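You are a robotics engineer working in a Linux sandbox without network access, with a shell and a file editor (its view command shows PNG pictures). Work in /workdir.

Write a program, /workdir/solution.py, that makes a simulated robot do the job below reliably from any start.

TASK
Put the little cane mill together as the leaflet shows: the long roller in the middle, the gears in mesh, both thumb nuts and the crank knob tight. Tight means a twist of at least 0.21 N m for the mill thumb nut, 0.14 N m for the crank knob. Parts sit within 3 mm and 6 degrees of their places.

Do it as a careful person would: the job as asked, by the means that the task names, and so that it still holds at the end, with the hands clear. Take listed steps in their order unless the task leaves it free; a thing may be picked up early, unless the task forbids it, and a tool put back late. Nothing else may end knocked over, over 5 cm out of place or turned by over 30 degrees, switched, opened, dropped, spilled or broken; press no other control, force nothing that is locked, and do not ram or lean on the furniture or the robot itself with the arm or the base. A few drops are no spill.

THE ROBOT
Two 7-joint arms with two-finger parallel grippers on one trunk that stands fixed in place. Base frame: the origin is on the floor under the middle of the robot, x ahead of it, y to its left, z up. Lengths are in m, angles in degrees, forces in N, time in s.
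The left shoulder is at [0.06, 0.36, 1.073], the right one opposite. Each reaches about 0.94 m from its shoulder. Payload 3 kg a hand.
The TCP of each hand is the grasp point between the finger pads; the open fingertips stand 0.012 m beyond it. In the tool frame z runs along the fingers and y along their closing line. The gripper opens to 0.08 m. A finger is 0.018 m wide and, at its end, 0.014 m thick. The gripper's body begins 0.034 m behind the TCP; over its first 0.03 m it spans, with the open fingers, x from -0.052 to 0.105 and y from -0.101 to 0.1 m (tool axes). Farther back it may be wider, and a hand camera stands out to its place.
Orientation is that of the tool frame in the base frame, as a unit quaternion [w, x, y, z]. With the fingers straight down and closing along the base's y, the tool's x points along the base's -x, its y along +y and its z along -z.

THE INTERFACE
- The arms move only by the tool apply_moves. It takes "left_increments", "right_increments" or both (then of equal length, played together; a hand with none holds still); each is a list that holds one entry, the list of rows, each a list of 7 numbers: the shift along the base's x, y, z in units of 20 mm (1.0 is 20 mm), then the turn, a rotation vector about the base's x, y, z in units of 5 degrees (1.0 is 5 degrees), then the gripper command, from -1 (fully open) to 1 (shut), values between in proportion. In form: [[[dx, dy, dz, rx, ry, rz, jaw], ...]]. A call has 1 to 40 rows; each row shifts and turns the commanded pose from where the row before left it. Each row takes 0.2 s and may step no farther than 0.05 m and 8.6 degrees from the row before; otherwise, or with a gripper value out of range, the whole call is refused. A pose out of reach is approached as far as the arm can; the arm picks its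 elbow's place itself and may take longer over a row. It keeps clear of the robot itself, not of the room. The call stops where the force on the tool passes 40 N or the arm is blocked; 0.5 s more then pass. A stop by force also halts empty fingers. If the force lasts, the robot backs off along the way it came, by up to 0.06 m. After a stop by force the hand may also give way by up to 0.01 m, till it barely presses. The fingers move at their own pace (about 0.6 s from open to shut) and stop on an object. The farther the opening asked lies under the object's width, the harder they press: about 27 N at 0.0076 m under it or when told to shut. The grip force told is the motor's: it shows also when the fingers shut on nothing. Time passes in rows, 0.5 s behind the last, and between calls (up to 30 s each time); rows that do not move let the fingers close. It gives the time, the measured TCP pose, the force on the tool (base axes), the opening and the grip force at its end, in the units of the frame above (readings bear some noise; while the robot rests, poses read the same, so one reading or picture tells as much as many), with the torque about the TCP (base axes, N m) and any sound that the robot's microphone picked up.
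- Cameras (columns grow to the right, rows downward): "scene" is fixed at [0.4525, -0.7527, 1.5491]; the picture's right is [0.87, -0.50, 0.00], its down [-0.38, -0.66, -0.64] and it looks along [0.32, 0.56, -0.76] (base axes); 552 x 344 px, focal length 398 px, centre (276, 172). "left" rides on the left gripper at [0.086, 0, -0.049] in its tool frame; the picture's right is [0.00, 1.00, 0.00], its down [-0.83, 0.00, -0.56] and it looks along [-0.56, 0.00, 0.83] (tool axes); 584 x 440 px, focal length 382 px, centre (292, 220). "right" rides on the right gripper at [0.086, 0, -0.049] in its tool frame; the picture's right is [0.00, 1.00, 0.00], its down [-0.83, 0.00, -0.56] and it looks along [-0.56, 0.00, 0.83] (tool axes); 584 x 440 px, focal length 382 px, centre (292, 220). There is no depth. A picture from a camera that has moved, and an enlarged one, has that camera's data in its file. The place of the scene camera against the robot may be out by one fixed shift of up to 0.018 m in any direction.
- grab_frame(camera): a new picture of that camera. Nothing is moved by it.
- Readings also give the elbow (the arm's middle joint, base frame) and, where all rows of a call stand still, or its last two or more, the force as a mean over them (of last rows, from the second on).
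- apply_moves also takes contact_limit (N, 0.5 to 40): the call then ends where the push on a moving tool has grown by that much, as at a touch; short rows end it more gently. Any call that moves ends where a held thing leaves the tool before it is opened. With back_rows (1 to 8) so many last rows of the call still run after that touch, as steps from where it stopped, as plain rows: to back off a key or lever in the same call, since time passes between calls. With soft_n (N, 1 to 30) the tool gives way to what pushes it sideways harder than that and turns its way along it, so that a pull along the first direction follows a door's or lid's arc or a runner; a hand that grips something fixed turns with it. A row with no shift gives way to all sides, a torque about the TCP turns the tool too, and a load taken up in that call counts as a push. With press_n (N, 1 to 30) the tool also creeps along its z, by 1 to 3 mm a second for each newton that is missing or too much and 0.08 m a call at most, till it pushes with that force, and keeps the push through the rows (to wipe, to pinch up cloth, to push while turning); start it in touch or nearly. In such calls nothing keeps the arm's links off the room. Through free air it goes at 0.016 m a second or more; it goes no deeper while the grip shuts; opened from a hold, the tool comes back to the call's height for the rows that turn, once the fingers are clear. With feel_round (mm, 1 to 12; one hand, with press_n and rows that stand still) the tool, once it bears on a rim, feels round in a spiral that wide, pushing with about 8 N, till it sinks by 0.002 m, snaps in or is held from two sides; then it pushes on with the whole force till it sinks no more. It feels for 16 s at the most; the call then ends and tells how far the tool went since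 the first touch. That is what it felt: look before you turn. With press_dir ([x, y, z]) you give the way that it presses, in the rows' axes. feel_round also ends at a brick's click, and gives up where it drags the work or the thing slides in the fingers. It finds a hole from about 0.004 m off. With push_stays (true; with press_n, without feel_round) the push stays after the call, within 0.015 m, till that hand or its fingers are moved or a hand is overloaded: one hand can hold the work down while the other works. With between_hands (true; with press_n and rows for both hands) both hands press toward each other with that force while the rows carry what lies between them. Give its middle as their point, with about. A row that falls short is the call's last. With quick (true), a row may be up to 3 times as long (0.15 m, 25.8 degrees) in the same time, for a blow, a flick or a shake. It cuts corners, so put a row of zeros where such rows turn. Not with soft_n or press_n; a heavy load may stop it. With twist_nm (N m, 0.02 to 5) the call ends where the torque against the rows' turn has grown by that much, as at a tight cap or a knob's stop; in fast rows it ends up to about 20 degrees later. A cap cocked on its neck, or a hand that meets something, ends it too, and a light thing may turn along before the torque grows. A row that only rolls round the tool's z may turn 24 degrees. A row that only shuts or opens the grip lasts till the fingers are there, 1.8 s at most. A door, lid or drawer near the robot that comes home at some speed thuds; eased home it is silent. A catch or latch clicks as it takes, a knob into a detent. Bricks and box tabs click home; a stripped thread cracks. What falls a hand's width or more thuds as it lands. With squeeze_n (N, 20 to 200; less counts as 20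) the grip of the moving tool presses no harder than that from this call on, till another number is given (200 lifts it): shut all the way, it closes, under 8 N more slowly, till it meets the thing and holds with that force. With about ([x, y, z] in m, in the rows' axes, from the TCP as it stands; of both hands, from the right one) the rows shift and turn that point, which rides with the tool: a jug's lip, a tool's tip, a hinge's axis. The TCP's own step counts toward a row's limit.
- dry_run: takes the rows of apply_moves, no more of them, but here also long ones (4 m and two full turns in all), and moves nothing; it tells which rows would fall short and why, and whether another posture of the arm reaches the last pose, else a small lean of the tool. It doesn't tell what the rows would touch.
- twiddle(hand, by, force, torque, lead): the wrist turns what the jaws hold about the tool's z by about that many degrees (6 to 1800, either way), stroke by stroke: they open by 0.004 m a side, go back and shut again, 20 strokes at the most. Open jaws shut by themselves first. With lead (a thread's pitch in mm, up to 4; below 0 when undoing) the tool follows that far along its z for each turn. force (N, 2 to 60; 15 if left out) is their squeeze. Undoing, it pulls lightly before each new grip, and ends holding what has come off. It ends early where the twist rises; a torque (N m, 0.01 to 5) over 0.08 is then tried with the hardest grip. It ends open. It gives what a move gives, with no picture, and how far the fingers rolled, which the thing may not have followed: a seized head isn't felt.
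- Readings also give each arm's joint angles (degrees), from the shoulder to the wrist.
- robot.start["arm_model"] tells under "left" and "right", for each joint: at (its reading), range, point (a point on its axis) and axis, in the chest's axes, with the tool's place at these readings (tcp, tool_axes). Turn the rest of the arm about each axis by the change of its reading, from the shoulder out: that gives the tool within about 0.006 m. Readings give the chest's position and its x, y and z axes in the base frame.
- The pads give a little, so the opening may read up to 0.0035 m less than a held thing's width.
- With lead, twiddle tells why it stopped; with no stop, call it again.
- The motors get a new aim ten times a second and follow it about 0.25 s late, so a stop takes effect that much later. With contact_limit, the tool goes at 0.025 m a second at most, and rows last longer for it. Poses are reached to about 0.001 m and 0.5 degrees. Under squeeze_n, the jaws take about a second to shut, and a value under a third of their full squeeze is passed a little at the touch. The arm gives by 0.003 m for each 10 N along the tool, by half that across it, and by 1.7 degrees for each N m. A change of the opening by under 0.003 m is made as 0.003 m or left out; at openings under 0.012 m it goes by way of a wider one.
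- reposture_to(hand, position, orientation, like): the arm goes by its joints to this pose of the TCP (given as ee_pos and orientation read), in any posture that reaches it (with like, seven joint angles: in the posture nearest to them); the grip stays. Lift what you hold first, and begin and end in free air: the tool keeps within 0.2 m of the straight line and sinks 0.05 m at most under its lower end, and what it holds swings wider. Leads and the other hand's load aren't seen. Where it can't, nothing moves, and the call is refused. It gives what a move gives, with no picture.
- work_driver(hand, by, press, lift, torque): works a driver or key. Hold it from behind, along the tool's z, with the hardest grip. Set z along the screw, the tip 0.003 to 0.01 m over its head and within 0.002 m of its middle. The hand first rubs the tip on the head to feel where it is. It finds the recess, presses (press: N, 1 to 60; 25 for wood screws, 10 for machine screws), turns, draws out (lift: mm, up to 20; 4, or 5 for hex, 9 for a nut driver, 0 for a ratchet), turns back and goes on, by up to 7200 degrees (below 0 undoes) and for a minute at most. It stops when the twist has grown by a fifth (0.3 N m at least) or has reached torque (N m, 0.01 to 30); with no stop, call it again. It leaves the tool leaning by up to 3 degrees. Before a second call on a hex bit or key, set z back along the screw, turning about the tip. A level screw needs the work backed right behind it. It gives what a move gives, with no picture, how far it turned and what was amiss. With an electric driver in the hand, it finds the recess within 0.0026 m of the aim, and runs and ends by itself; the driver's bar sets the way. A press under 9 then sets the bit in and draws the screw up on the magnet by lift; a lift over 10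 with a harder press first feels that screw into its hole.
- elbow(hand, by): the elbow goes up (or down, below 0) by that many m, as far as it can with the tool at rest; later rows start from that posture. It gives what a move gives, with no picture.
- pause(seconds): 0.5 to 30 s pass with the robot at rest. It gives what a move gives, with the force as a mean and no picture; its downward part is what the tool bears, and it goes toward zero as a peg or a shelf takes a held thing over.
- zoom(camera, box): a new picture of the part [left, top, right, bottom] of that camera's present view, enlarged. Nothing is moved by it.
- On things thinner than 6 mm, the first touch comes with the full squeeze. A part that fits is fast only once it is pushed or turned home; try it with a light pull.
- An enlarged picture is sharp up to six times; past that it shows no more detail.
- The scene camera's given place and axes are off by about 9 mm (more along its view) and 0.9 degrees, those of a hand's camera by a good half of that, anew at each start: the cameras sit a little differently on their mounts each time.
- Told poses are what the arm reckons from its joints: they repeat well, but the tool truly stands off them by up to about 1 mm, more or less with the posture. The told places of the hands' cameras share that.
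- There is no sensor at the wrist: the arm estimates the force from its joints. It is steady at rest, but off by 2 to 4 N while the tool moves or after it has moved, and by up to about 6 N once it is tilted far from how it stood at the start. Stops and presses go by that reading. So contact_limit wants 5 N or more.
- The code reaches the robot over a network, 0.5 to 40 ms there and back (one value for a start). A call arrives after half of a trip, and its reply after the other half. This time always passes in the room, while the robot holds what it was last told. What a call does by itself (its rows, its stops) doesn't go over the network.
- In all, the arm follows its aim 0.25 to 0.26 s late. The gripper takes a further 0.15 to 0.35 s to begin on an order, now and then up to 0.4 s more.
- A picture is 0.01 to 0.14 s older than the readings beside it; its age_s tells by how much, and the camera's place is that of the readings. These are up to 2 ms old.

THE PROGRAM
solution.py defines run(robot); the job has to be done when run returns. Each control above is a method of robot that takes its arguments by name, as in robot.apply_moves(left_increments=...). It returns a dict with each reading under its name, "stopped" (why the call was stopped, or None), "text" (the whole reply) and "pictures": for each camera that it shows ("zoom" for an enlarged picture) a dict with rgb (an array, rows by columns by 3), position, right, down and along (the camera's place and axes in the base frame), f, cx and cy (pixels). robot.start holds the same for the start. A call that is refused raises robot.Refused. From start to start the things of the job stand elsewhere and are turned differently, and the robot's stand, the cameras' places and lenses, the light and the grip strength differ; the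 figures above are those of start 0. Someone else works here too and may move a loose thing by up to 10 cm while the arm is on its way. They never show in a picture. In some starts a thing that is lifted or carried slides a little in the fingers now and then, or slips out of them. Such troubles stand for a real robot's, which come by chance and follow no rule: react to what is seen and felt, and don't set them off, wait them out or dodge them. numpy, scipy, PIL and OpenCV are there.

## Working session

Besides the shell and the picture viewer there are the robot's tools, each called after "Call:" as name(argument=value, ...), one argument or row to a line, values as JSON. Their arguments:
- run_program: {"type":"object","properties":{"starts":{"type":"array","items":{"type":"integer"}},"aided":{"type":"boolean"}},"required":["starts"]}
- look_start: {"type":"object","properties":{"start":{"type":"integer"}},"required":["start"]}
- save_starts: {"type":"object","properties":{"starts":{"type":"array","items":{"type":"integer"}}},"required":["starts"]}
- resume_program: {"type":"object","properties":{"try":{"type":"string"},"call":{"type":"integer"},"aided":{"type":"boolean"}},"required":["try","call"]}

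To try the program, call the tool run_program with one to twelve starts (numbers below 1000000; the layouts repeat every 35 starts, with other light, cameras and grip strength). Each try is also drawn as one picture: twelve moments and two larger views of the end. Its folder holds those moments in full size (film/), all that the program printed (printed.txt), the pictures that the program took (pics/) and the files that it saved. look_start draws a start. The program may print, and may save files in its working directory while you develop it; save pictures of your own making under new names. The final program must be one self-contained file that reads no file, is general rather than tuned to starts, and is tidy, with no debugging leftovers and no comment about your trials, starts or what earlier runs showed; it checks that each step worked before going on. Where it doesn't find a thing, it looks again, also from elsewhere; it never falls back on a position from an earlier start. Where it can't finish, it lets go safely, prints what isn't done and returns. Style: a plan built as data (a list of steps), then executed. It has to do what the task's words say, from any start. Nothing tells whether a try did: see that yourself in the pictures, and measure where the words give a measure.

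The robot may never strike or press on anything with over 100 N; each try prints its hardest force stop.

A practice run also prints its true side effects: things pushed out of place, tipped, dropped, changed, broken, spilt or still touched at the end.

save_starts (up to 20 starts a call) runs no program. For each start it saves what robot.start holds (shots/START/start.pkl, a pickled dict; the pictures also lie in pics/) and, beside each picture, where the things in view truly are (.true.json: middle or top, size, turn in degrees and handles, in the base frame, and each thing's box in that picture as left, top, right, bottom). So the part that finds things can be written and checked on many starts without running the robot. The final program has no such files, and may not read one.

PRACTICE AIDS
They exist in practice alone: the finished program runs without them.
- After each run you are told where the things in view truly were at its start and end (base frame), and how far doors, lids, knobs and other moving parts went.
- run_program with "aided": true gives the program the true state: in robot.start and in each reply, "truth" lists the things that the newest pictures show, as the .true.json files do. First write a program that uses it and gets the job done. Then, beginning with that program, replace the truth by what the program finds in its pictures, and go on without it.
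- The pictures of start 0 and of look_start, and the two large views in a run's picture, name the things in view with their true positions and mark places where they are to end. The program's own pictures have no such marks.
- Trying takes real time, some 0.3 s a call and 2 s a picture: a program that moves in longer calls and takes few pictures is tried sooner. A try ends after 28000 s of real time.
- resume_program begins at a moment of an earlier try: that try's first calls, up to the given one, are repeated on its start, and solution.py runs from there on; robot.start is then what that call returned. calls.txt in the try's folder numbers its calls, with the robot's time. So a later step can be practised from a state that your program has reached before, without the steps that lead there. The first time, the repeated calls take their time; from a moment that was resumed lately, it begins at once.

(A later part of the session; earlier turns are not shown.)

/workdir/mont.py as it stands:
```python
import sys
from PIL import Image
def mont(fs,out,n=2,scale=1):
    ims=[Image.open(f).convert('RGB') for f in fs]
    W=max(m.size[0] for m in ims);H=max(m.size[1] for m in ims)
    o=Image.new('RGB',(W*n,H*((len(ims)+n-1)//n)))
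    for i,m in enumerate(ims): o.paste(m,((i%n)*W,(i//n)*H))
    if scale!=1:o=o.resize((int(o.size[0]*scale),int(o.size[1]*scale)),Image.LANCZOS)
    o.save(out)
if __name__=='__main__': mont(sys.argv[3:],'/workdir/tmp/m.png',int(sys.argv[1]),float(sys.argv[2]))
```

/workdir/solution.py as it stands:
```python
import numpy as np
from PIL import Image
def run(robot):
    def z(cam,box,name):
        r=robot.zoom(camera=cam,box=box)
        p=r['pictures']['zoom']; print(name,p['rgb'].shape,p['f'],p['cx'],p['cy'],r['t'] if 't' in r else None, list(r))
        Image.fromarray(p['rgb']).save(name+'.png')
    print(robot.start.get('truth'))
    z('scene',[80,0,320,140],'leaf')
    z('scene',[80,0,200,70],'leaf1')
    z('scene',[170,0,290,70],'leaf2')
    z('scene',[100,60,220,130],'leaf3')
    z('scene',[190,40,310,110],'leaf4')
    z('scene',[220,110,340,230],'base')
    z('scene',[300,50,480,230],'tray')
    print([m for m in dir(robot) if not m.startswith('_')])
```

View /workdir/tmp/m.png

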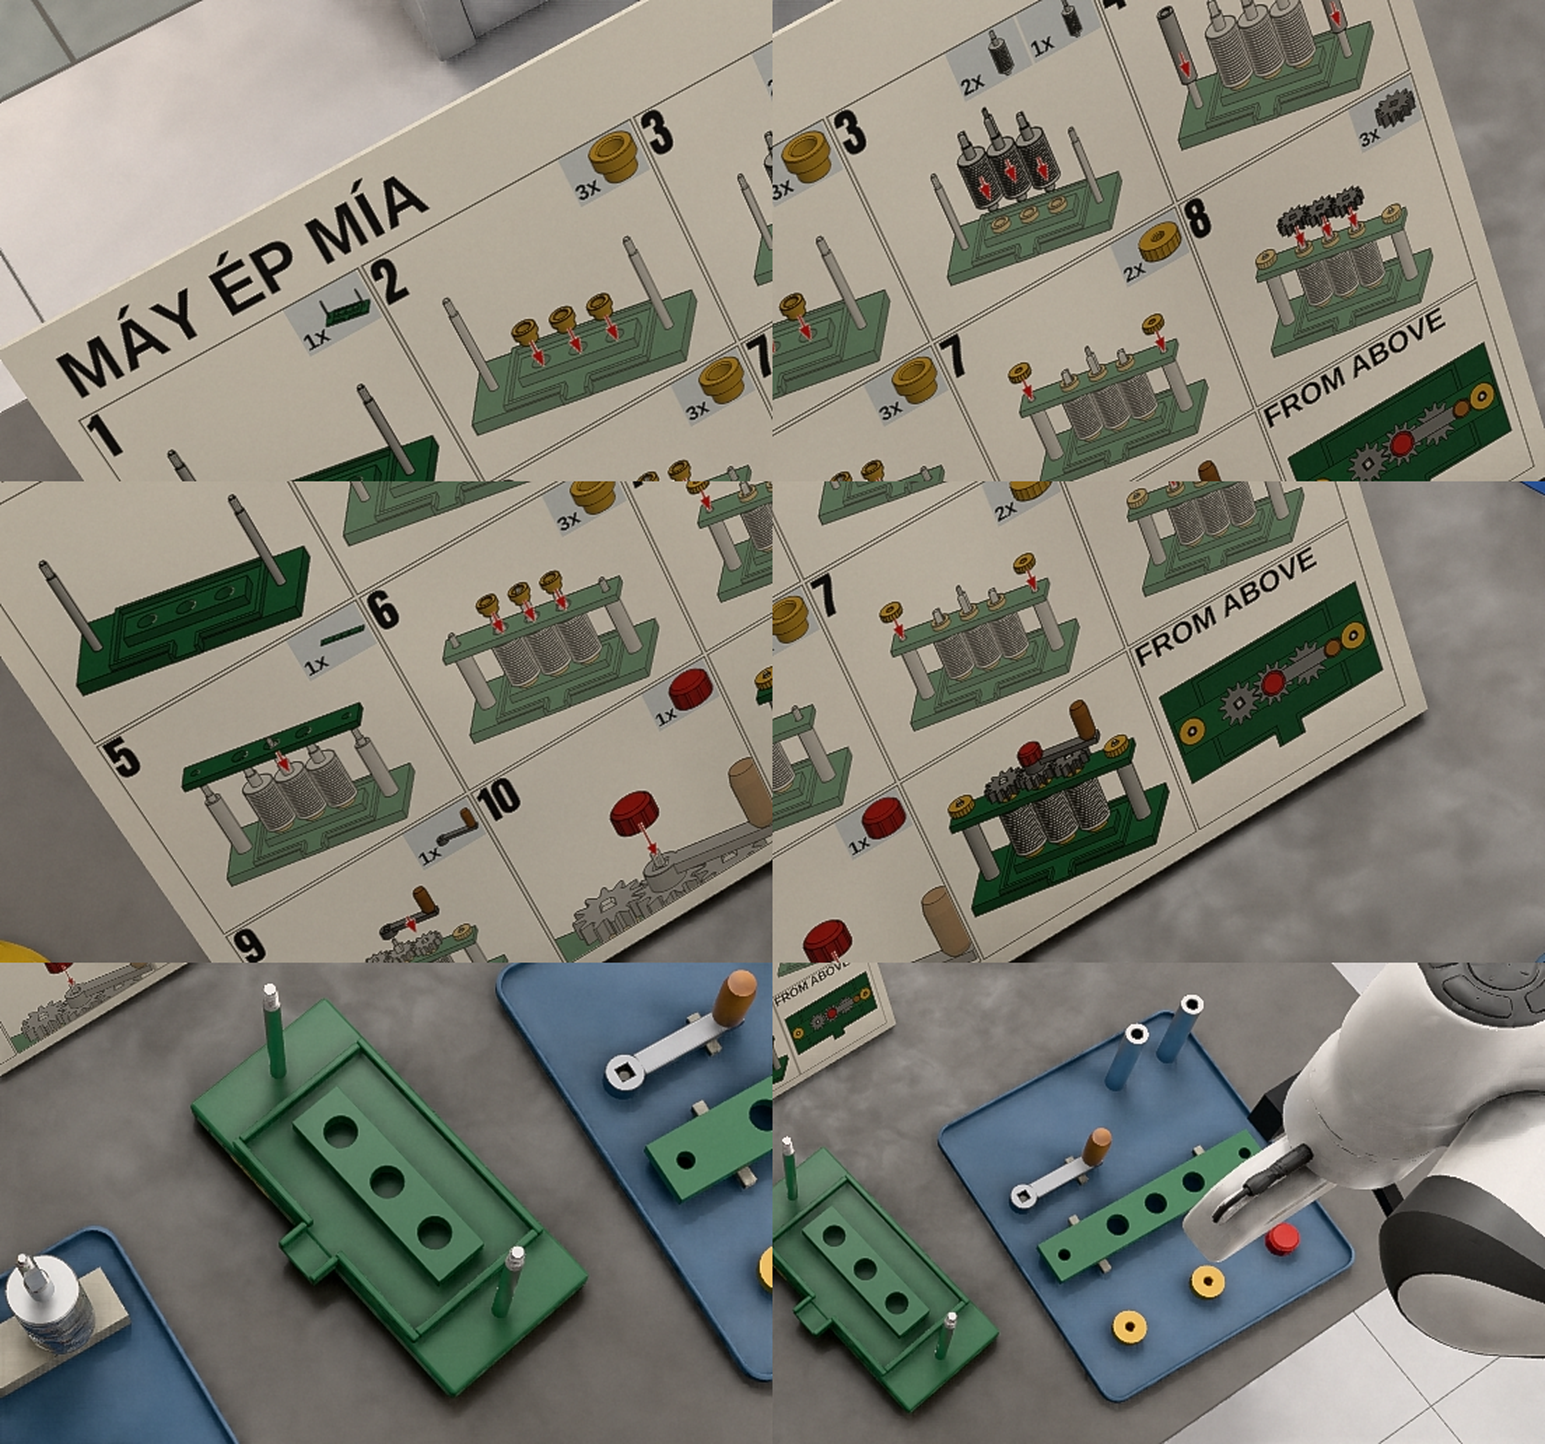

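```bash
cd /workdir; cat > warp.py <<'E'
import numpy as np, cv2, pickle, json
def proj(p,X):
    d=np.asarray(X,float)-np.array(p['position']); z=d@np.array(p['along'])
    return np.stack([p['cx']+p['f']*(d@np.array(p['right']))/z,p['cy']+p['f']*(d@np.array(p['down']))/z],-1)
def top(p,z,x0,x1,y0,y1,res):
    xs=np.arange(x1,x0,-res);ys=np.arange(y1,y0,-res)
    X,Y=np.meshgrid(xs,ys,indexing='ij')
    uv=proj(p,np.stack([X,Y,0*X+z],-1)).astype(np.float32)-.5
    return cv2.remap(p['rgb'],uv[...,0],uv[...,1],cv2.INTER_CUBIC)
def truth(i):
    T={}
    for c in ['scene','left','right']:
        for x in json.load(open(f'/workdir/shots/{i}/pics/000_{c}.true.json'))['things']: T[(x['name'],tuple(x['centre']))]=x
    return list(T.values())
E
python3 - <<'E'
from warp import *
ims=[]
for i in range(35):
    s=pickle.load(open(f'shots/{i}/start.pkl','rb'))
    c=[t for t in truth(i) if 'plate' in t['name']][0]['centre']
    m=top(s['pictures']['scene'],.745,c[0]-.1,c[0]+.18,c[1]-.16,c[1]+.16,.0013)[:215,:246].copy()
    cv2.putText(m,str(i),(3,20),0,.7,(255,255,0),2)
    ims.append(m)
o=np.vstack([np.hstack(ims[r*7:r*7+7]) for r in range(5)])
cv2.imwrite('tmp/m.png',o[...,::-1])
E
```

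```text
(no output)
```

View /workdir/tmp/m.png

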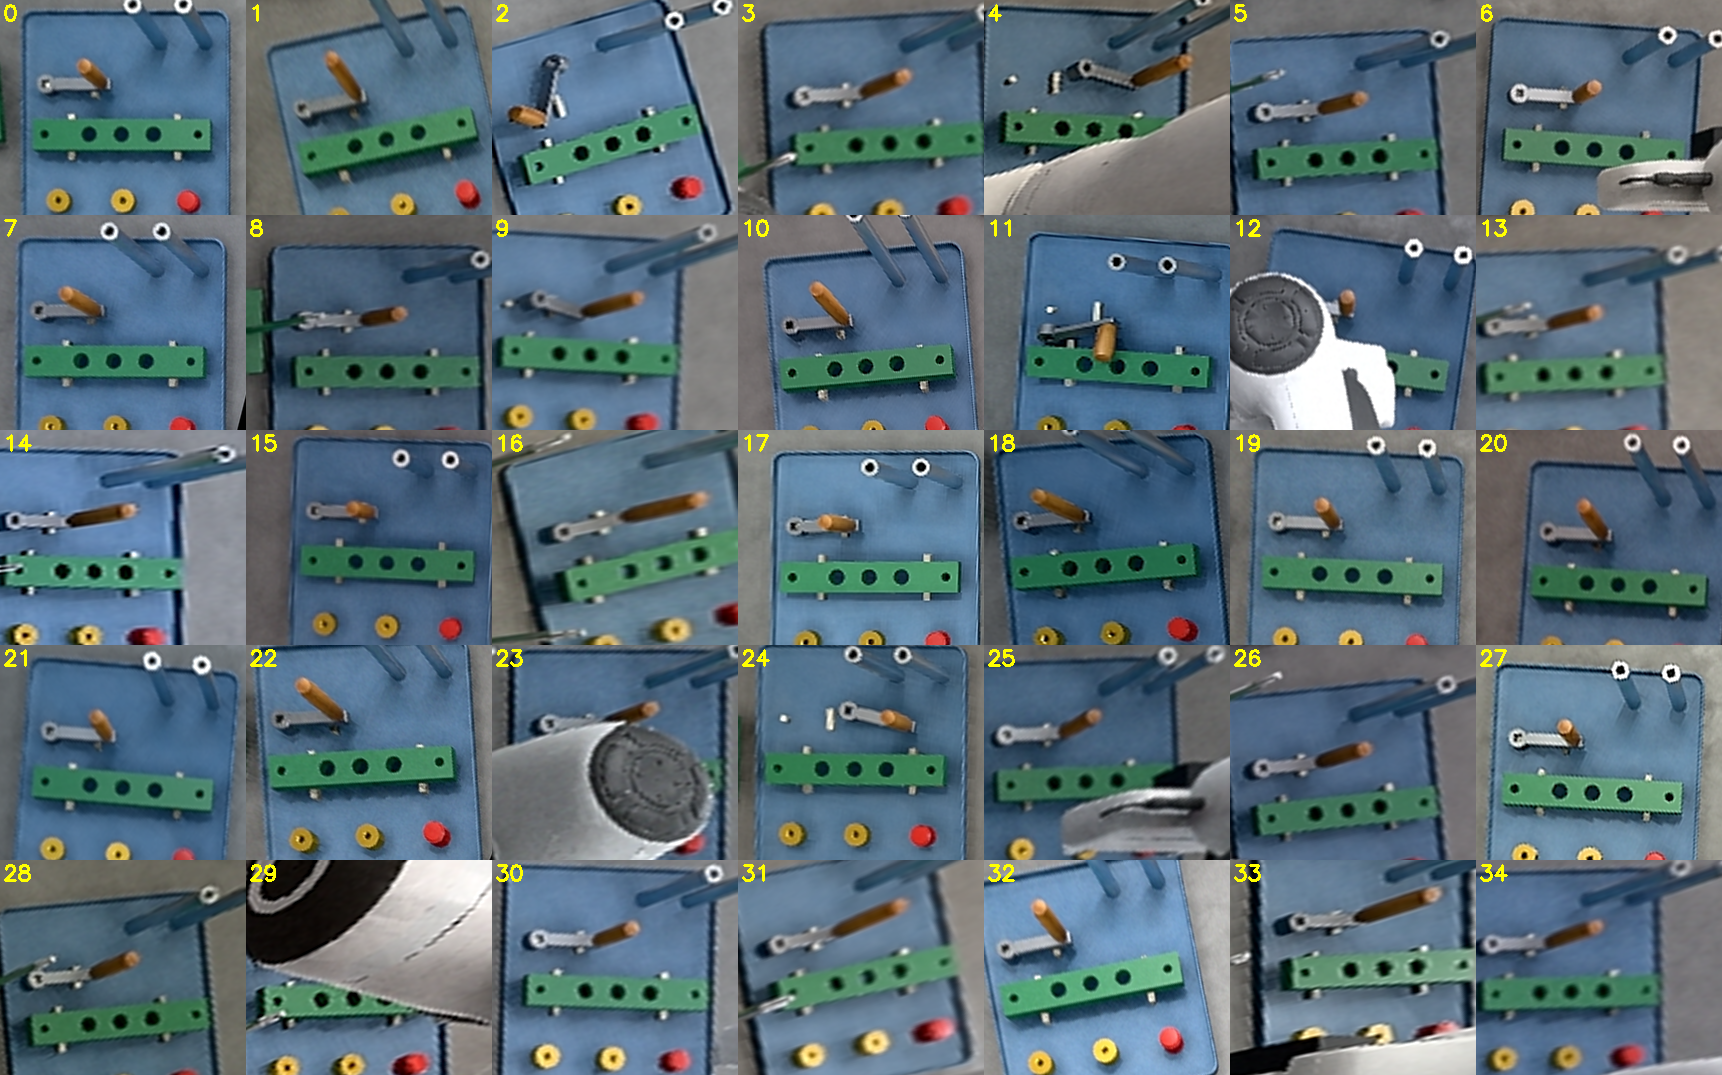

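```bash
cd /workdir; cat > lib0.py <<'E'
import numpy as np, pickle, time
from scipy.spatial.transform import Rotation as Rot
R0=np.diag([-1.,1,-1])
def Rz(a): return Rot.from_euler('z',a,degrees=True).as_matrix()
def Ry(a): return Rot.from_euler('y',a,degrees=True).as_matrix()
def Rx(a): return Rot.from_euler('x',a,degrees=True).as_matrix()
def ori(yaw=0,tilt=0): return Rz(yaw)@Ry(-tilt)@R0
class A:
    def __init__(s,robot,hand):
        s.r=robot;s.h=hand;s.jaw=-1;s.upd(robot.start);s.shots=[]
    def upd(s,r):
        s.last=r
        s.p=np.array(r[s.h+'_ee_pos']);q=r[s.h+'_orientation'];s.R=Rot.from_quat([*q[1:],q[0]]).as_matrix()
        s.F=np.array(r[s.h+'_ft_force']);s.w=r[s.h+'_width']
    def go(s,p=None,R=None,w=None,v=.04,a=8,hold=0,say=True,**k):
        p=s.p if p is None else np.array(p,float);R=s.R if R is None else R
        if w is not None:s.jaw=1-2*w/.08
        d=p-s.p;rv=np.degrees(Rot.from_matrix(R@s.R.T).as_rotvec())
        n=max(1,int(np.ceil(max(np.linalg.norm(d)/v,np.linalg.norm(rv)/a))))
        rows=[[*(d/n/.02),*(rv/n/5),s.jaw]]*n+[[0]*6+[s.jaw]]*hold
        t0=time.time()
        for i in range(0,len(rows),40):
            r=s.r.apply_moves(**{s.h+'_increments':[[[float(x) for x in row] for row in rows[i:i+40]]]},**k);s.upd(r)
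            if r['stopped']:break
        if say:print(s.h,'t',r['t'],'rt %.1f'%(time.time()-t0),'to',p.round(4),'err',((s.p-p)*1e3).round(1),np.degrees(Rot.from_matrix(s.R@R.T).as_rotvec()).round(2),'F',s.F,r[s.h+'_ft_torque'],'w',s.w,r[s.h+'_finger_force'],r['stopped'],list(r['pictures']))
        return r
    def shot(s,name,box=None):
        t0=time.time()
        r=s.r.zoom(camera=s.h,box=box) if box else s.r.grab_frame(camera=s.h)
        p=dict(list(r['pictures'].values())[0]);p['tcp']=s.p.copy();p['R']=s.R.copy();p['hand']=s.h;p['truth']=r.get('truth');p['w']=s.w;p['q']=s.last[s.h+'_joint angles']
        pickle.dump(p,open(name+'.pkl','wb'))
        from PIL import Image
        Image.fromarray(p['rgb']).save(name+'.png'); print('shot',name,'rt %.1f'%(time.time()-t0))
        return p
def find(T,n): return [t for t in T if n in t['name']]
E
cat > e1.py <<'E'
def run(robot):
    L=A(robot,'left');R=A(robot,'right')
    T=robot.start['truth']
    r=L.go([.70,.16,.90],ori(0),hold=2);print(r['text'])
    L.shot('a1')
    r=robot.dry_run(left_increments=[[[8,-4,-2,0,0,0,-1]]]);print(r['text'])
    L.go([.68,.10,.82],ori(0),hold=2);L.shot('a2');L.shot('a2z',[146,60,438,280])
    L.go([.74,.10,.80],ori(0),hold=2);L.shot('a3');L.shot('a3z',[146,110,438,330])
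    L.go([.74,.12,.92],ori(0,40),hold=2);L.shot('a4');L.shot('a4z',[146,110,438,330])
    L.go([.76,.12,.93],ori(0,60),hold=2);L.shot('a5')
    L.go([.80,.12,.93],ori(0,20),hold=2);L.shot('a6');L.shot('a6z',[146,110,438,330])
    L.go([.65,.3,1.0],ori(0),hold=2)
    R.go([.70,-.136,.95],ori(0),hold=2);R.shot('b1')
    R.go([.76,-.136,.91],ori(0),hold=2);R.shot('b2');R.shot('b2z',[146,110,438,330])
    R.go([.70,-.136,.90],ori(0,30),hold=2);R.shot('b3');R.shot('b3z',[146,110,438,330])
    R.go([.73,-.42,.90],ori(0),hold=2);R.shot('b4')
    R.go([.80,-.36,.86],ori(0),hold=2);R.shot('b5');R.shot('b5z',[146,110,438,330])
    R.go([.68,-.46,.81],ori(0),hold=2);R.shot('b6');R.shot('b6z',[146,110,438,330])
    R.go([.78,-.42,.88],ori(0,30),hold=2);R.shot('b7')
E
cat lib0.py e1.py > solution.py
```

```text
(no output)
```

Call:
run_program(
  starts=[0],
  aided=true,
)

```text
start 0: the program ran to its end; ended at 29 s after 36 calls; force stops 0; side effects: none; picture: runs/005_start0/film.png
truly, at the start (base frame, m): cane mill base middle [0.77, -0.136, 0.799], turned -85.0 degrees; mill bush middle [0.771, 0.249, 0.743], turned -90.0 degrees; mill bush middle [0.711, 0.249, 0.743], turned -90.0 degrees; short mill roller middle [0.851, 0.249, 0.797], turned -90.0 degrees; mill gear middle [0.641, 0.249, 0.741], turned -90.0 degrees; mill bush middle [0.718, 0.191, 0.743], turned -30.0 degrees; mill bush middle [0.748, 0.121, 0.743], turned -5.0 degrees; long mill roller middle [0.851, 0.079, 0.81], turned -90.0 degrees; mill gear middle [0.641, 0.164, 0.741], turned -90.0 degrees; mill bush middle [0.771, 0.079, 0.743], turned -90.0 degrees; mill bush middle [0.711, 0.079, 0.743], turned -90.0 degrees; short mill roller middle [0.851, 0.164, 0.797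], turned -90.0 degrees; mill gear middle [0.641, 0.079, 0.741], turned -90.0 degrees; mill spacer middle [0.867, -0.465, 0.78], turned -90.0 degrees; mill spacer middle [0.867, -0.525, 0.78], turned -90.0 degrees; mill top plate middle [0.74, -0.42, 0.747], turned -90.0 degrees
truly, at the end (base frame, m): cane mill base middle [0.77, -0.136, 0.799], turned -85.0 degrees; mill bush middle [0.771, 0.249, 0.743], turned -90.0 degrees; mill bush middle [0.711, 0.249, 0.743], turned -90.0 degrees; short mill roller middle [0.851, 0.249, 0.797], turned -90.0 degrees; mill gear middle [0.641, 0.249, 0.741], turned -90.0 degrees; mill bush middle [0.718, 0.191, 0.743], turned -30.0 degrees; mill bush middle [0.748, 0.121, 0.743], turned -5.0 degrees; long mill roller middle [0.851, 0.079, 0.81], turned -90.0 degrees; mill gear middle [0.641, 0.164, 0.741], turned -90.0 degrees; mill bush middle [0.771, 0.079, 0.743], turned -90.0 degrees; mill bush middle [0.711, 0.079, 0.743], turned -90.0 degrees; short mill roller middle [0.851, 0.164, 0.797], turned -90.0 degrees; mill spacer middle [0.867, -0.465, 0.78], turned -90.0 degrees; mill spacer middle [0.867, -0.525, 0.78], turned -90.0 degrees; mill top plate middle [0.74, -0.42, 0.747], turned -90.0 degrees; mill crank middle [0.807, -0.356, 0.766], turned -90.0 degrees
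4, 5.7, 142.6, 1.0, 44.8, 21.0]
right_elbow: [0.0969, -0.3409, 1.397]
left joints allow a turn about the tool's z of: [250.0, -130.0]
chest position: [-0.0, 0.0, 1.0729]
chest axes: [[1.0, -0.0001, 0.0], [0.0001, 1.0, 0.0], [0.0, 0.0, 1.0]]
shot a1 rt 0.7
left hand would fall short: row 1 (row 1: the arm is stretched; short by 0.041 m and 0.0 degrees; no clear posture reaches the last pose from here)
left t 3.9 rt 0.4 to [0.68 0.1  0.82] err [ 0.3  0.1 -0.3] [0. 0. 0.] F [ 1.   0.8 -0.8] [-0.04, 0.21, 0.03] w 0.08 0.0 None []
shot a2 rt 0.5
shot a2z rt 0.5
left t 5.5 rt 0.4 to [0.74 0.1  0.8 ] err [-0.4  0.4  0.6] [0. 0. 0.] F [-0.6 -0.1  0.1] [0.07, -0.08, -0.03] w 0.08 0.0 None []
shot a3 rt 0.5
shot a3z rt 0.5
left t 7.8 rt 0.5 to [0.74 0.12 0.92] err [ 0.5 -0.1  0.1] [-0.25 -0.13  0.03] F [2.4 0.4 1.2] [0.02, 0.25, 0.05] w 0.08 0.1 None []
shot a4 rt 0.8
shot a4z rt 0.6
left t 9.7 rt 0.5 to [0.76 0.12 0.93] err [ 0.6 -0.1 -0.1] [ 0.26 -0.    0.02] F [1.6 0.  1. ] [0.19, 0.01, 0.05] w 0.08 0.0 None []
shot a5 rt 0.5
left t 11.9 rt 0.6 to [0.8  0.12 0.93] err [-0.4 -0.4  0.3] [-0.11  0.3  -0.02] F [ 0.8  0.4 -0.4] [-0.12, 0.12, -0.07] w 0.08 0.0 None []
shot a6 rt 0.6
shot a6z rt 0.5
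left t 14.6 rt 0.6 to [0.65 0.3  1.  ] err [-0.3  0.5  0.1] [ 0.11 -0.23 -0.23] F [1.4 0.8 0.3] [0.09, -0.05, 0.06] w 0.08 0.0 None []
right t 16.8 rt 0.5 to [ 0.7   -0.136  0.95 ] err [ 0.1 -0.3 -0.1] [0.   0.11 0.11] F [-1.4  1.4 -0.1] [-0.28, -0.3, 0.02] w 0.08 0.0 None []
shot b1 rt 0.5
right t 18.3 rt 0.4 to [ 0.76  -0.136  0.91 ] err [-0.1 -0.3 -0.1] [0.   0.11 0.11] F [-3.3  1.6  1.5] [-0.4, -0.33, 0.12] w 0.08 0.0 None []
shot b2 rt 0.5
shot b2z rt 0.5
right t 20.4 rt 0.5 to [ 0.7   -0.136  0.9  ] err [0.1 0.5 0.2] [ 0.25 -0.27 -0.05] F [-1.5  3.2 -0.5] [-0.51, 0.06, 0.18] w 0.08 0.1 None []
shot b3 rt 0.5
shot b3z rt 0.4
right t 23.2 rt 0.8 to [ 0.73 -0.42  0.9 ] err [-0.4  0.1 -0.2] [ 0.   -0.23 -0.11] F [-0.9  1.1  0.6] [-0.31, 0.03, 0.31] w 0.08 0.1 None []
shot b4 rt 0.5
right t 24.9 rt 0.6 to [ 0.8  -0.36  0.86] err [-0.3  0.1  0.1] [-0.11  0.11 -0.23] F [-1.5 -0.4  0.3] [-0.16, -0.1, 0.2] w 0.08 0.0 None []
shot b5 rt 0.5
shot b5z rt 0.5
right t 27.2 rt 0.7 to [ 0.68 -0.46  0.81] err [0.1 0.  0.3] [-0.11 -0.11  0.34] F [-0.3  1.9 -0.1] [-0.35, 0.06, 0.22] w 0.08 0.0 None []
shot b6 rt 0.5
shot b6z rt 0.5
right t 29.3 rt 0.7 to [ 0.78 -0.42  0.88] err [ 0.4 -0.4 -0.2] [-0.11  0.34 -0.03] F [-1.3  0.5 -1.1] [-0.24, -0.14, 0.04] w 0.08 0.1 None []
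shot b7 rt 0.6
```

```bash
cd /workdir; cat runs/005*/printed.txt; cat runs/005*/calls.txt | head -20
```

```text
left t 2.1 rt 0.6 to [0.7  0.16 0.9 ] err [-0.5 -0.2 -0.4] [0. 0. 0.] F [ 1.5 -1.1 -0.3] [0.23, 0.07, 0.18] w 0.08 0.1 None []
t: 2.1
left_ee_pos: [0.6995, 0.1598, 0.8996]
left_orientation: [0.0, 0.0, 1.0, 0.0]
left_ft_force: [1.5, -1.1, -0.3]
left_mean force: [1.75, -0.94, -0.57]
left_ft_torque: [0.23, 0.07, 0.18]
left_width: 0.08
left_finger_force: 0.1
left_joint angles: [12.6, 32.3, 5.4, 98.9, -3.8, 49.0, 19.6]
left_elbow: [0.291, 0.3001, 1.296]
right_ee_pos: [0.4855, -0.1899, 0.975]
right_orientation: [-0.001, -0.001, 1.0, 0.0]
right_ft_force: [-0.2, -0.6, -1.1]
right_mean force: [-0.34, -0.42, -0.89]
right_ft_torque: [0.01, -0.05, 0.11]
right_width: 0.08
right_finger_force: 0.0
right_joint angles: [16.1, -7.4, 5.7, 142.6, 1.0, 44.8, 21.0]
right_elbow: [0.0969, -0.3409, 1.397]
left joints allow a turn about the tool's z of: [250.0, -130.0]
chest position: [-0.0, 0.0, 1.0729]
chest axes: [[1.0, -0.0001, 0.0], [0.0001, 1.0, 0.0], [0.0, 0.0, 1.0]]
shot a1 rt 0.7
left hand would fall short: row 1 (row 1: the arm is stretched; short by 0.041 m and 0.0 degrees; no clear posture reaches the last pose from here)
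left t 3.9 rt 0.4 to [0.68 0.1  0.82] err [ 0.3  0.1 -0.3] [0. 0. 0.] F [ 1.   0.8 -0.8] [-0.04, 0.21, 0.03] w 0.08 0.0 None []
shot a2 rt 0.5
shot a2z rt 0.5
left t 5.5 rt 0.4 to [0.74 0.1  0.8 ] err [-0.4  0.4  0.6] [0. 0. 0.] F [-0.6 -0.1  0.1] [0.07, -0.08, -0.03] w 0.08 0.0 None []
shot a3 rt 0.5
shot a3z rt 0.5
left t 7.8 rt 0.5 to [0.74 0.12 0.92] err [ 0.5 -0.1  0.1] [-0.25 -0.13  0.03] F [2.4 0.4 1.2] [0.02, 0.25, 0.05] w 0.08 0.1 None []
shot a4 rt 0.8
shot a4z rt 0.6
left t 9.7 rt 0.5 to [0.76 0.12 0.93] err [ 0.6 -0.1 -0.1] [ 0.26 -0.    0.02] F [1.6 0.  1. ] [0.19, 0.01, 0.05] w 0.08 0.0 None []
shot a5 rt 0.5
left t 11.9 rt 0.6 to [0.8  0.12 0.93] err [-0.4 -0.4  0.3] [-0.11  0.3  -0.02] F [ 0.8  0.4 -0.4] [-0.12, 0.12, -0.07] w 0.08 0.0 None []
shot a6 rt 0.6
shot a6z rt 0.5
left t 14.6 rt 0.6 to [0.65 0.3  1.  ] err [-0.3  0.5  0.1] [ 0.11 -0.23 -0.23] F [1.4 0.8 0.3] [0.09, -0.05, 0.06] w 0.08 0.0 None []
right t 16.8 rt 0.5 to [ 0.7   -0.136  0.95 ] err [ 0.1 -0.3 -0.1] [0.   0.11 0.11] F [-1.4  1.4 -0.1] [-0.28, -0.3, 0.02] w 0.08 0.0 None []
shot b1 rt 0.5
right t 18.3 rt 0.4 to [ 0.76  -0.136  0.91 ] err [-0.1 -0.3 -0.1] [0.   0.11 0.11] F [-3.3  1.6  1.5] [-0.4, -0.33, 0.12] w 0.08 0.0 None []
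shot b2 rt 0.5
shot b2z rt 0.5
right t 20.4 rt 0.5 to [ 0.7   -0.136  0.9  ] err [0.1 0.5 0.2] [ 0.25 -0.27 -0.05] F [-1.5  3.2 -0.5] [-0.51, 0.06, 0.18] w 0.08 0.1 None []
shot b3 rt 0.5
shot b3z rt 0.4
right t 23.2 rt 0.8 to [ 0.73 -0.42  0.9 ] err [-0.4  0.1 -0.2] [ 0.   -0.23 -0.11] F [-0.9  1.1  0.6] [-0.31, 0.03, 0.31] w 0.08 0.1 None []
shot b4 rt 0.5
right t 24.9 rt 0.6 to [ 0.8  -0.36  0.86] err [-0.3  0.1  0.1] [-0.11  0.11 -0.23] F [-1.5 -0.4  0.3] [-0.16, -0.1, 0.2] w 0.08 0.0 None []
shot b5 rt 0.5
shot b5z rt 0.5
right t 27.2 rt 0.7 to [ 0.68 -0.46  0.81] err [0.1 0.  0.3] [-0.11 -0.11  0.34] F [-0.3  1.9 -0.1] [-0.35, 0.06, 0.22] w 0.08 0.0 None []
shot b6 rt 0.5
shot b6z rt 0.5
right t 29.3 rt 0.7 to [ 0.78 -0.42  0.88] err [ 0.4 -0.4 -0.2] [-0.11  0.34 -0.03] F [-1.3  0.5 -1.1] [-0.24, -0.14, 0.04] w 0.08 0.1 None []
shot b7 rt 0.6
1 2.1 s apply_moves
2 2.2 s grab_frame
3 2.3 s dry_run
4 3.9 s apply_moves
5 3.9 s grab_frame
6 4.0 s zoom
7 5.5 s apply_moves
8 5.5 s grab_frame
9 5.7 s zoom
10 7.8 s apply_moves
11 7.8 s grab_frame
12 8.0 s zoom
13 9.7 s apply_moves
14 9.7 s grab_frame
15 11.9 s apply_moves
16 12.0 s grab_frame
17 12.1 s zoom
18 14.6 s apply_moves
19 16.8 s apply_moves
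20 16.8 s grab_frame
```

```bash
cd /workdir/runs/005*; python3 ../../mont.py 3 1 a1.png a2.png a2z.png a3.png a3z.png a4.png a4z.png a5.png a6z.png; cp ../../tmp/m.png ../../tmp/m1.png;  python3 ../../mont.py 3 1 b2.png b2z.png b3.png b4.png b5.png b5z.png b6.png b6z.png b7.png; python3 -c "
import pickle
for n in ['b5','b6','b7']:
  print([t for t in pickle.load(open(n+'.pkl','rb'))['truth'] if not any(k in t['name'] for k in ['bush','roller','gear','spacer','plate','base'])])"
```

```text
[]
[]
[]
```

View /workdir/tmp/m1.png

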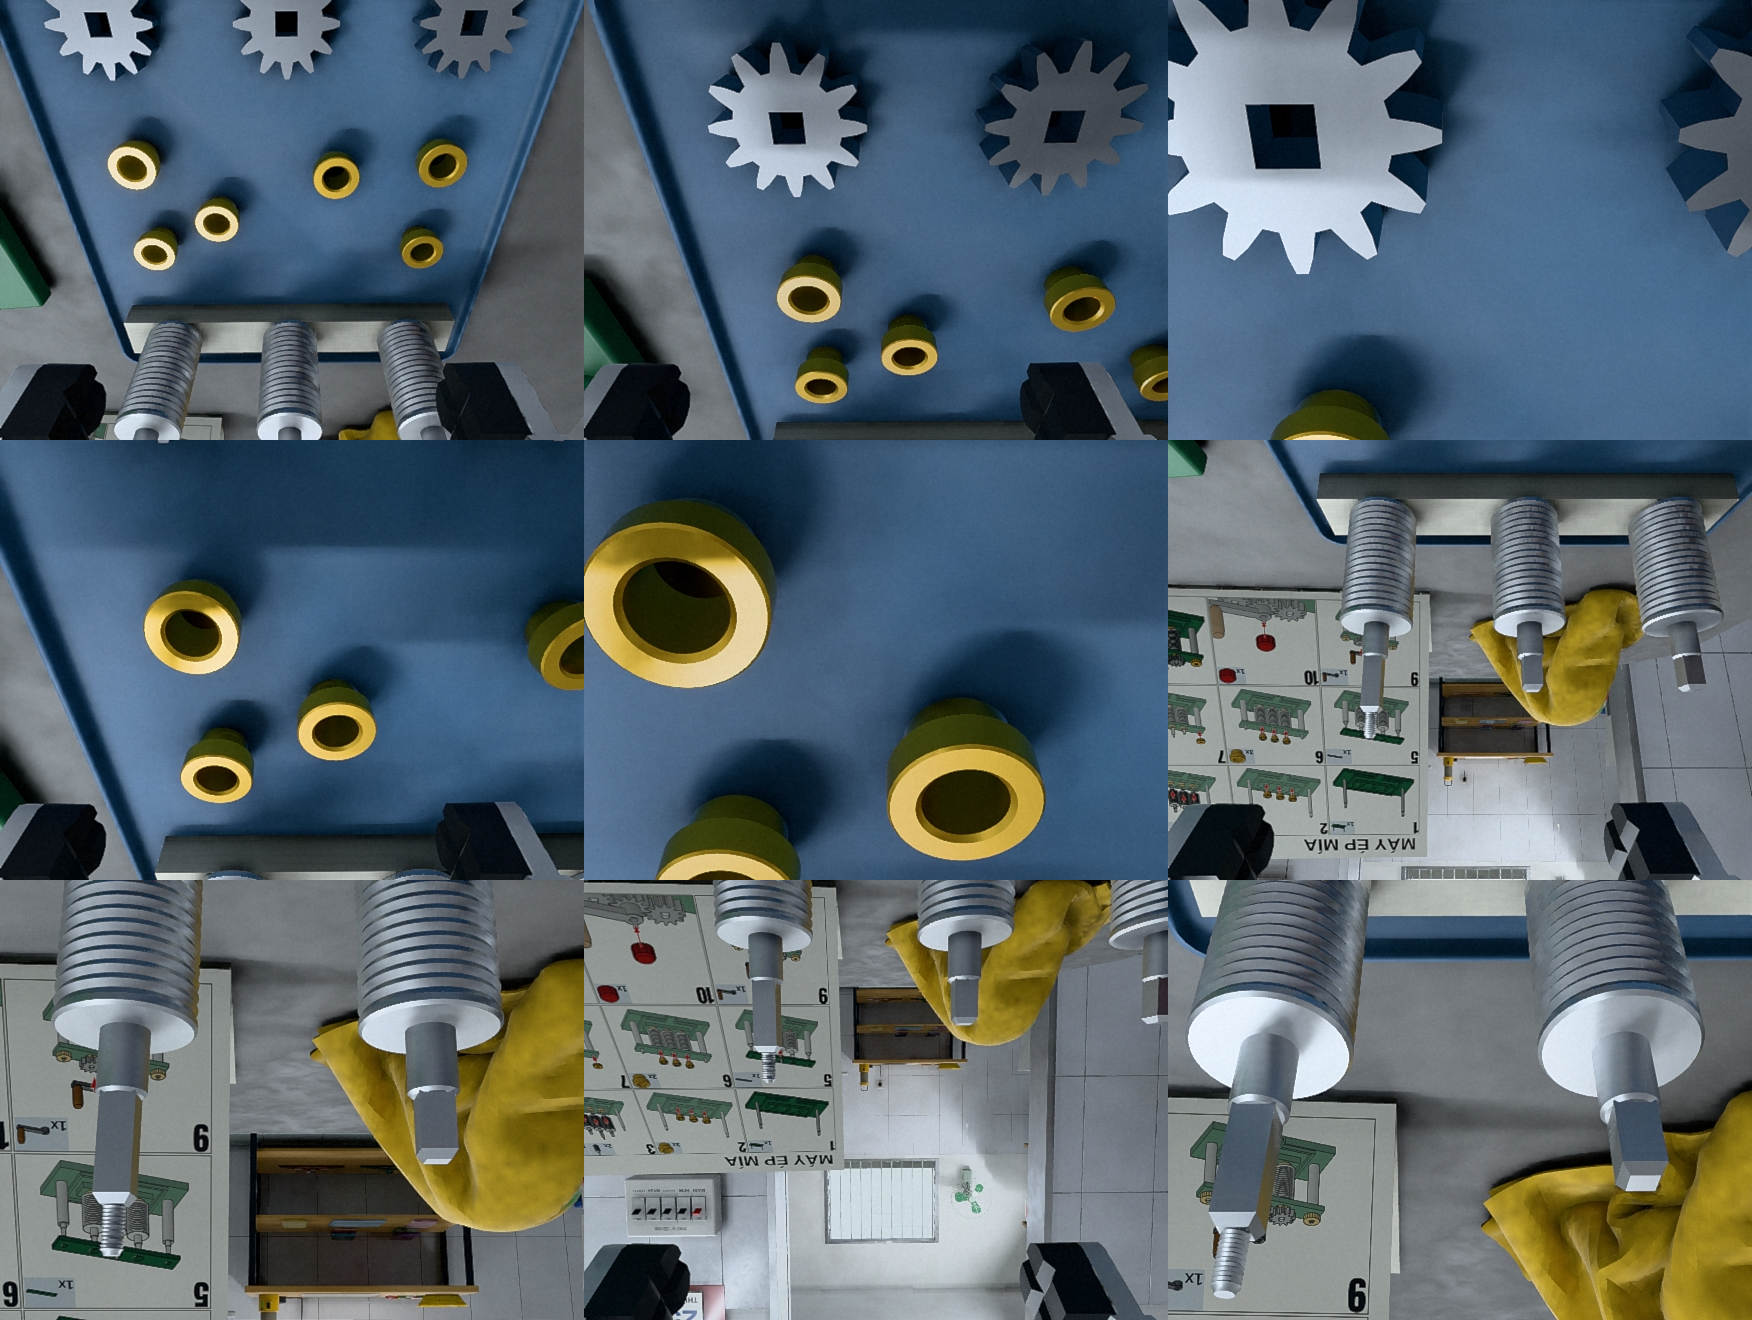

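View /workdir/tmp/m.png

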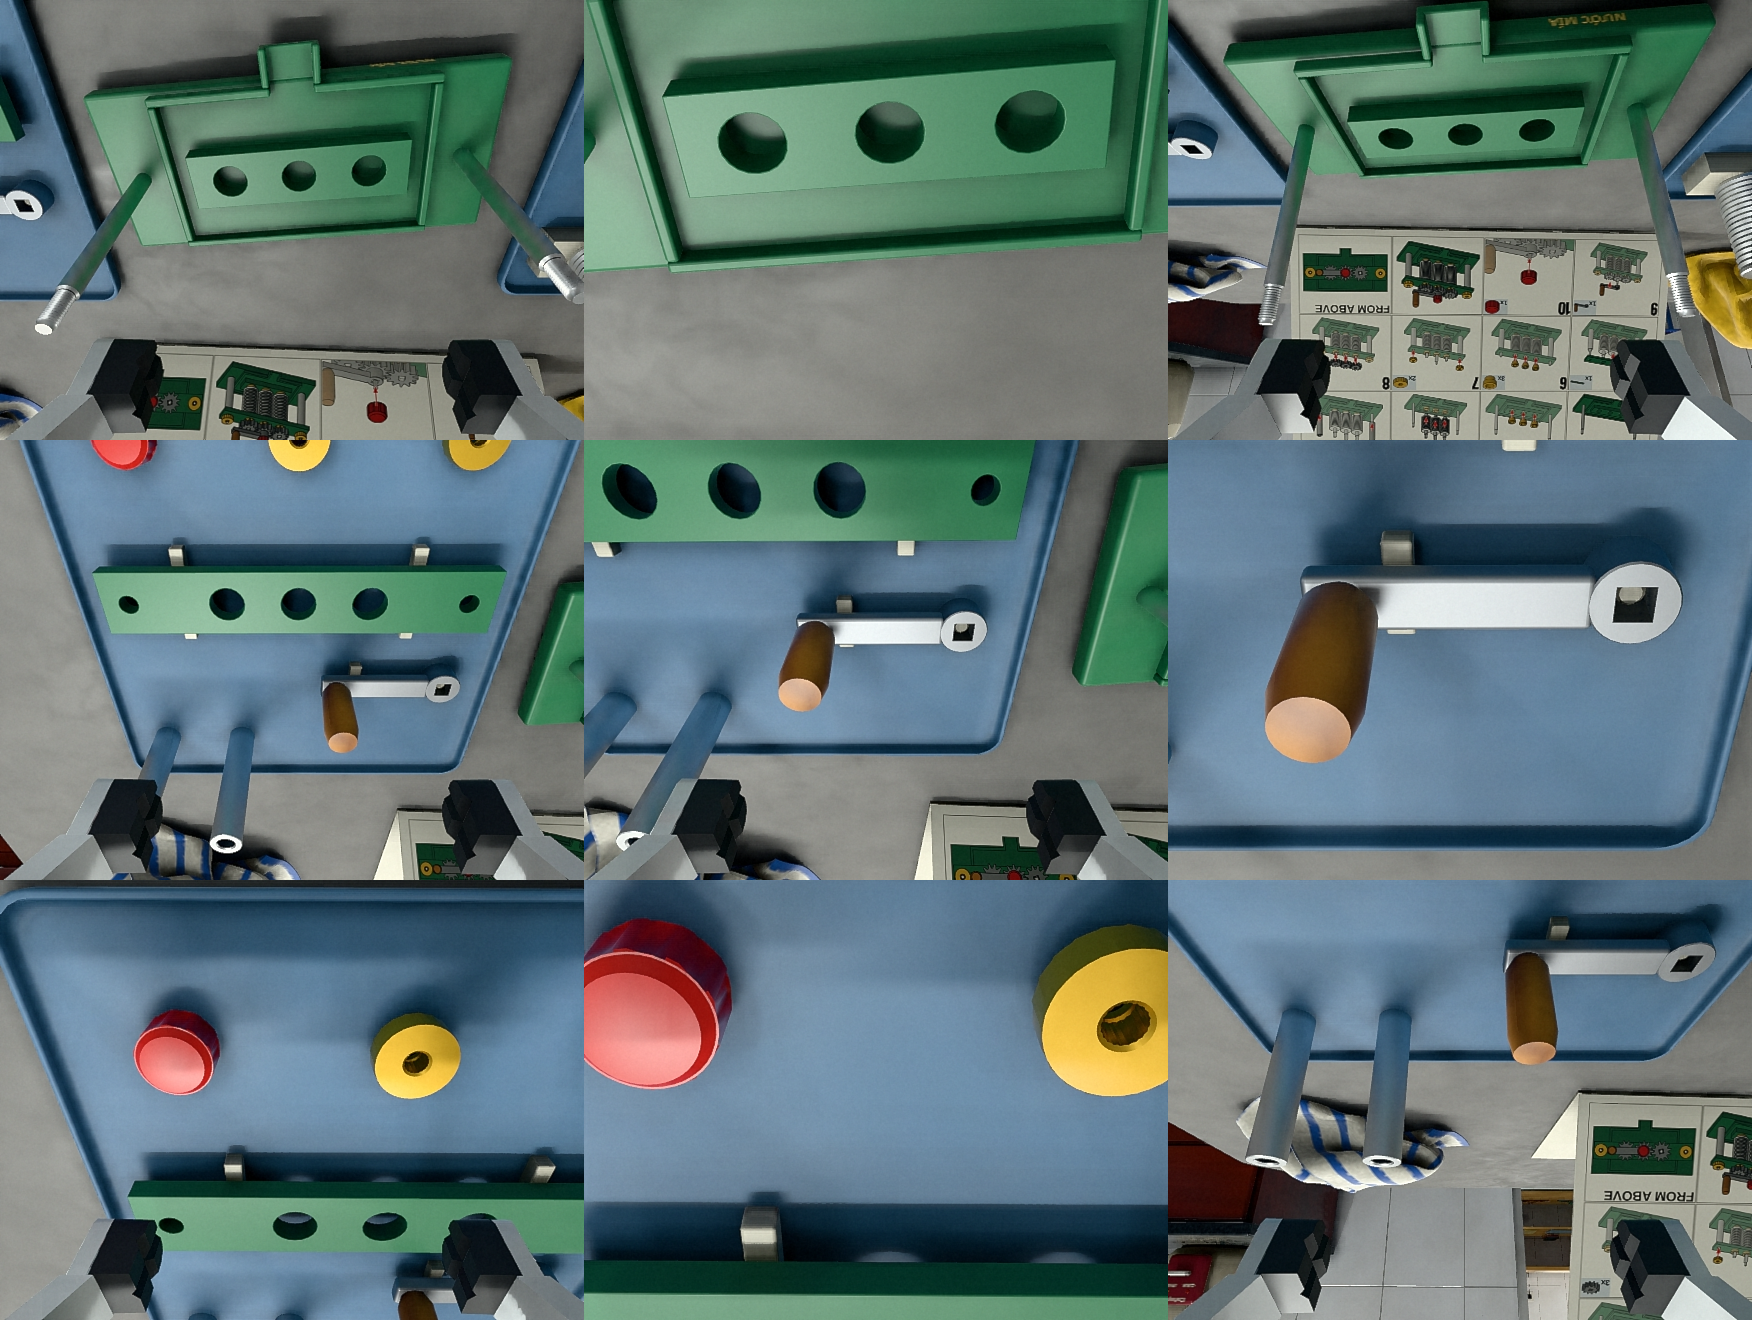

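```bash
cd /workdir; sed -i 's/if say:print(/if say:log(/; s/; print(.shot.,name.*$//' lib0.py; cat >> lib0.py <<'E'
def log(*a):
    print(*a,file=open('log.txt','a'))
E
cat > e1.py <<'E'
def orbit(H,c,name,views,box=[146,110,438,330]):
    # camera axis through c at distance d
    for i,(yaw,tilt,d) in enumerate(views):
        R=ori(yaw,tilt); p=np.array(c)-R@(np.array([.086,0,-.049])+d*np.array([-.56,0,.83]))
        H.go(p,R,hold=2);H.shot(f'{name}{i}',box)
def run(robot):
    L=A(robot,'left');R=A(robot,'right')
    R.go([.55,-.3,1.0],ori(0))
    orbit(L,[.73,.11,.75],'c',[(0,0,.2),(60,0,.2),(90,0,.2),(-60,0,.2),(-120,0,.2),(0,-25,.2),(0,25,.2),(0,0,.3)])
    L.go([.68,.2,.95],ori(0))
    orbit(L,[.641,.164,.745],'g',[(0,-25,.17),(0,15,.17)],[219,165,365,275])
    L.go([.68,.2,.95],ori(0))
    orbit(L,[.851,.12,.84],'r',[(0,45,.2),(0,10,.2),(-40,30,.2)])
    L.go([.6,.35,1.0],ori(0))
    orbit(R,[.77,-.136,.76],'d',[(0,0,.28),(60,0,.28),(120,0,.28),(-60,0,.28),(0,-25,.28),(0,25,.28)],[73,55,511,385])
    orbit(R,[.77,-.136,.80],'e',[(0,45,.28)],[73,55,511,385])
    R.go([.65,-.3,1.0],ori(0))
    orbit(R,[.74,-.40,.75],'f',[(0,0,.28),(70,0,.28),(-70,0,.28),(0,-25,.28),(0,25,.28)],[73,55,511,385])
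    orbit(R,[.807,-.356,.76],'h',[(0,30,.17)])
    R.go([.65,-.4,.9],ori(0))
    orbit(R,[.66,-.46,.745],'n',[(0,30,.17),(0,-20,.17)])
    R.go([.6,-.2,1.05],ori(0))
    R.go([.6,-.10,1.05],ori(0),w=.03)
    L.go([.6,.25,1.10],ori(-90,56),hold=2);L.shot('k0',[120,60,464,320])
    R.go(R=ori(90),hold=2);pickle.dump((R.p,R.R),open('k1R.pkl','wb'));L.shot('k1',[120,60,464,320])
    R.go(R=ori(-90),hold=2);L.shot('k2',[120,60,464,320])
    R.go([.6,-.10,1.15],ori(90,90),hold=2);L.shot('k3',[120,0,464,260])
E
cat lib0.py e1.py > solution.py
```

```text
(no output)
```

Call:
run_program(
  starts=[0],
)

```text
start 0: the program ran to its end; ended at 105 s after 72 calls; force stops 0; side effects: none; picture: runs/006_start0/film.png
truly, at the start (base frame, m): cane mill base middle [0.77, -0.136, 0.799], turned -85.0 degrees; mill bush middle [0.771, 0.249, 0.743], turned -90.0 degrees; mill bush middle [0.711, 0.249, 0.743], turned -90.0 degrees; short mill roller middle [0.851, 0.249, 0.797], turned -90.0 degrees; mill gear middle [0.641, 0.249, 0.741], turned -90.0 degrees; mill bush middle [0.718, 0.191, 0.743], turned -30.0 degrees; mill bush middle [0.748, 0.121, 0.743], turned -5.0 degrees; long mill roller middle [0.851, 0.079, 0.81], turned -90.0 degrees; mill gear middle [0.641, 0.164, 0.741], turned -90.0 degrees; mill bush middle [0.771, 0.079, 0.743], turned -90.0 degrees; mill bush middle [0.711, 0.079, 0.743], turned -90.0 degrees; short mill roller middle [0.851, 0.164, 0.797], turned -90.0 degrees; mill gear middle [0.641, 0.079, 0.741], turned -90.0 degrees; mill spacer middle [0.867, -0.465, 0.78], turned -90.0 degrees; mill spacer middle [0.867, -0.525, 0.78], turned -90.0 degrees; mill top plate middle [0.74, -0.42, 0.747], turned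 -90.0 degrees
truly, at the end (base frame, m): cane mill base middle [0.77, -0.136, 0.799], turned -85.0 degrees; mill bush middle [0.771, 0.249, 0.743], turned -90.0 degrees; mill bush middle [0.711, 0.249, 0.743], turned -90.0 degrees; short mill roller middle [0.851, 0.249, 0.797], turned -90.0 degrees; mill gear middle [0.641, 0.249, 0.741], turned -90.0 degrees; mill bush middle [0.718, 0.191, 0.743], turned -30.0 degrees; mill bush middle [0.748, 0.121, 0.743], turned -5.0 degrees; long mill roller middle [0.851, 0.079, 0.81], turned -90.0 degrees; mill gear middle [0.641, 0.164, 0.741], turned -90.0 degrees; mill bush middle [0.771, 0.079, 0.743], turned -90.0 degrees; mill bush middle [0.711, 0.079, 0.743], turned -90.0 degrees; short mill roller middle [0.851, 0.164, 0.797], turned -90.0 degrees; mill gear middle [0.641, 0.079, 0.741], turned -90.0 degrees; mill spacer middle [0.867, -0.465, 0.78], turned -90.0 degrees; mill spacer middle [0.867, -0.525, 0.78], turned -90.0 degrees; mill top plate middle [0.74, -0.42, 0.747], turned -90.0 degrees
```

```bash
cd /workdir/runs/006*; cut -c1-130 log.txt | tail -8; grep -v None log.txt; python3 ../../mont.py 2 1.3 k0.png k1.png k2.png k3.png
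```

```text
right t 82.6 rt 0.4 to [ 0.606  -0.46    0.8202] err [ 0.2  0.  -0.1] [-0.14  0.34  0.08] F [0.1 1.7 1.2] [-0.35, 0.13, 0.15] w 0.
right t 85.1 rt 0.6 to [ 0.6829 -0.46    0.8347] err [0.5 0.5 0.5] [0.04 0.15 0.23] F [-1.   1.7 -0.8] [-0.26, -0.16, 0.25] w 0.08
right t 88.4 rt 0.7 to [ 0.6  -0.2   1.05] err [-0.1 -1.4 -0.7] [-0.23 -0.11 -0.23] F [-1.5  1.2  1.1] [-0.34, -0.16, 0.15] w 0.08
right t 90.8 rt 0.6 to [ 0.6  -0.1   1.05] err [-0.1  0.5  1.1] [0.34 0.11 0.  ] F [-0.1  0.6  0.3] [-0.27, 0.05, 0.23] w 0.0299 0
left t 94.5 rt 0.8 to [0.6  0.25 1.1 ] err [-0.7 -0.8  0.6] [-0.1   0.43 -0.05] F [ 0.1 -0.4  1.7] [0.12, -0.03, -0.06] w 0.08 0.0
right t 97.9 rt 0.8 to [ 0.5999 -0.0995  1.0511] err [-0.4  0.4 -0.3] [0.   0.16 0.16] F [0.  0.8 1.8] [-0.21, 0.17, 0.17] w 0.029
right t 104.0 rt 1.2 to [ 0.5995 -0.0991  1.0508] err [ 0.4 -0.1 -0.1] [-0.32 -0.   -0.  ] F [1.2 1.3 0.9] [-0.18, 0.16, 0.15] w 0
right t 105.1 rt 0.3 to [ 0.6  -0.1   1.15] err [ -1.    0.4 -93.6] [   0.42  118.55 -118.72] F [0.5 1.6 0.2] [-0.28, 0.14, 0.14] 
```

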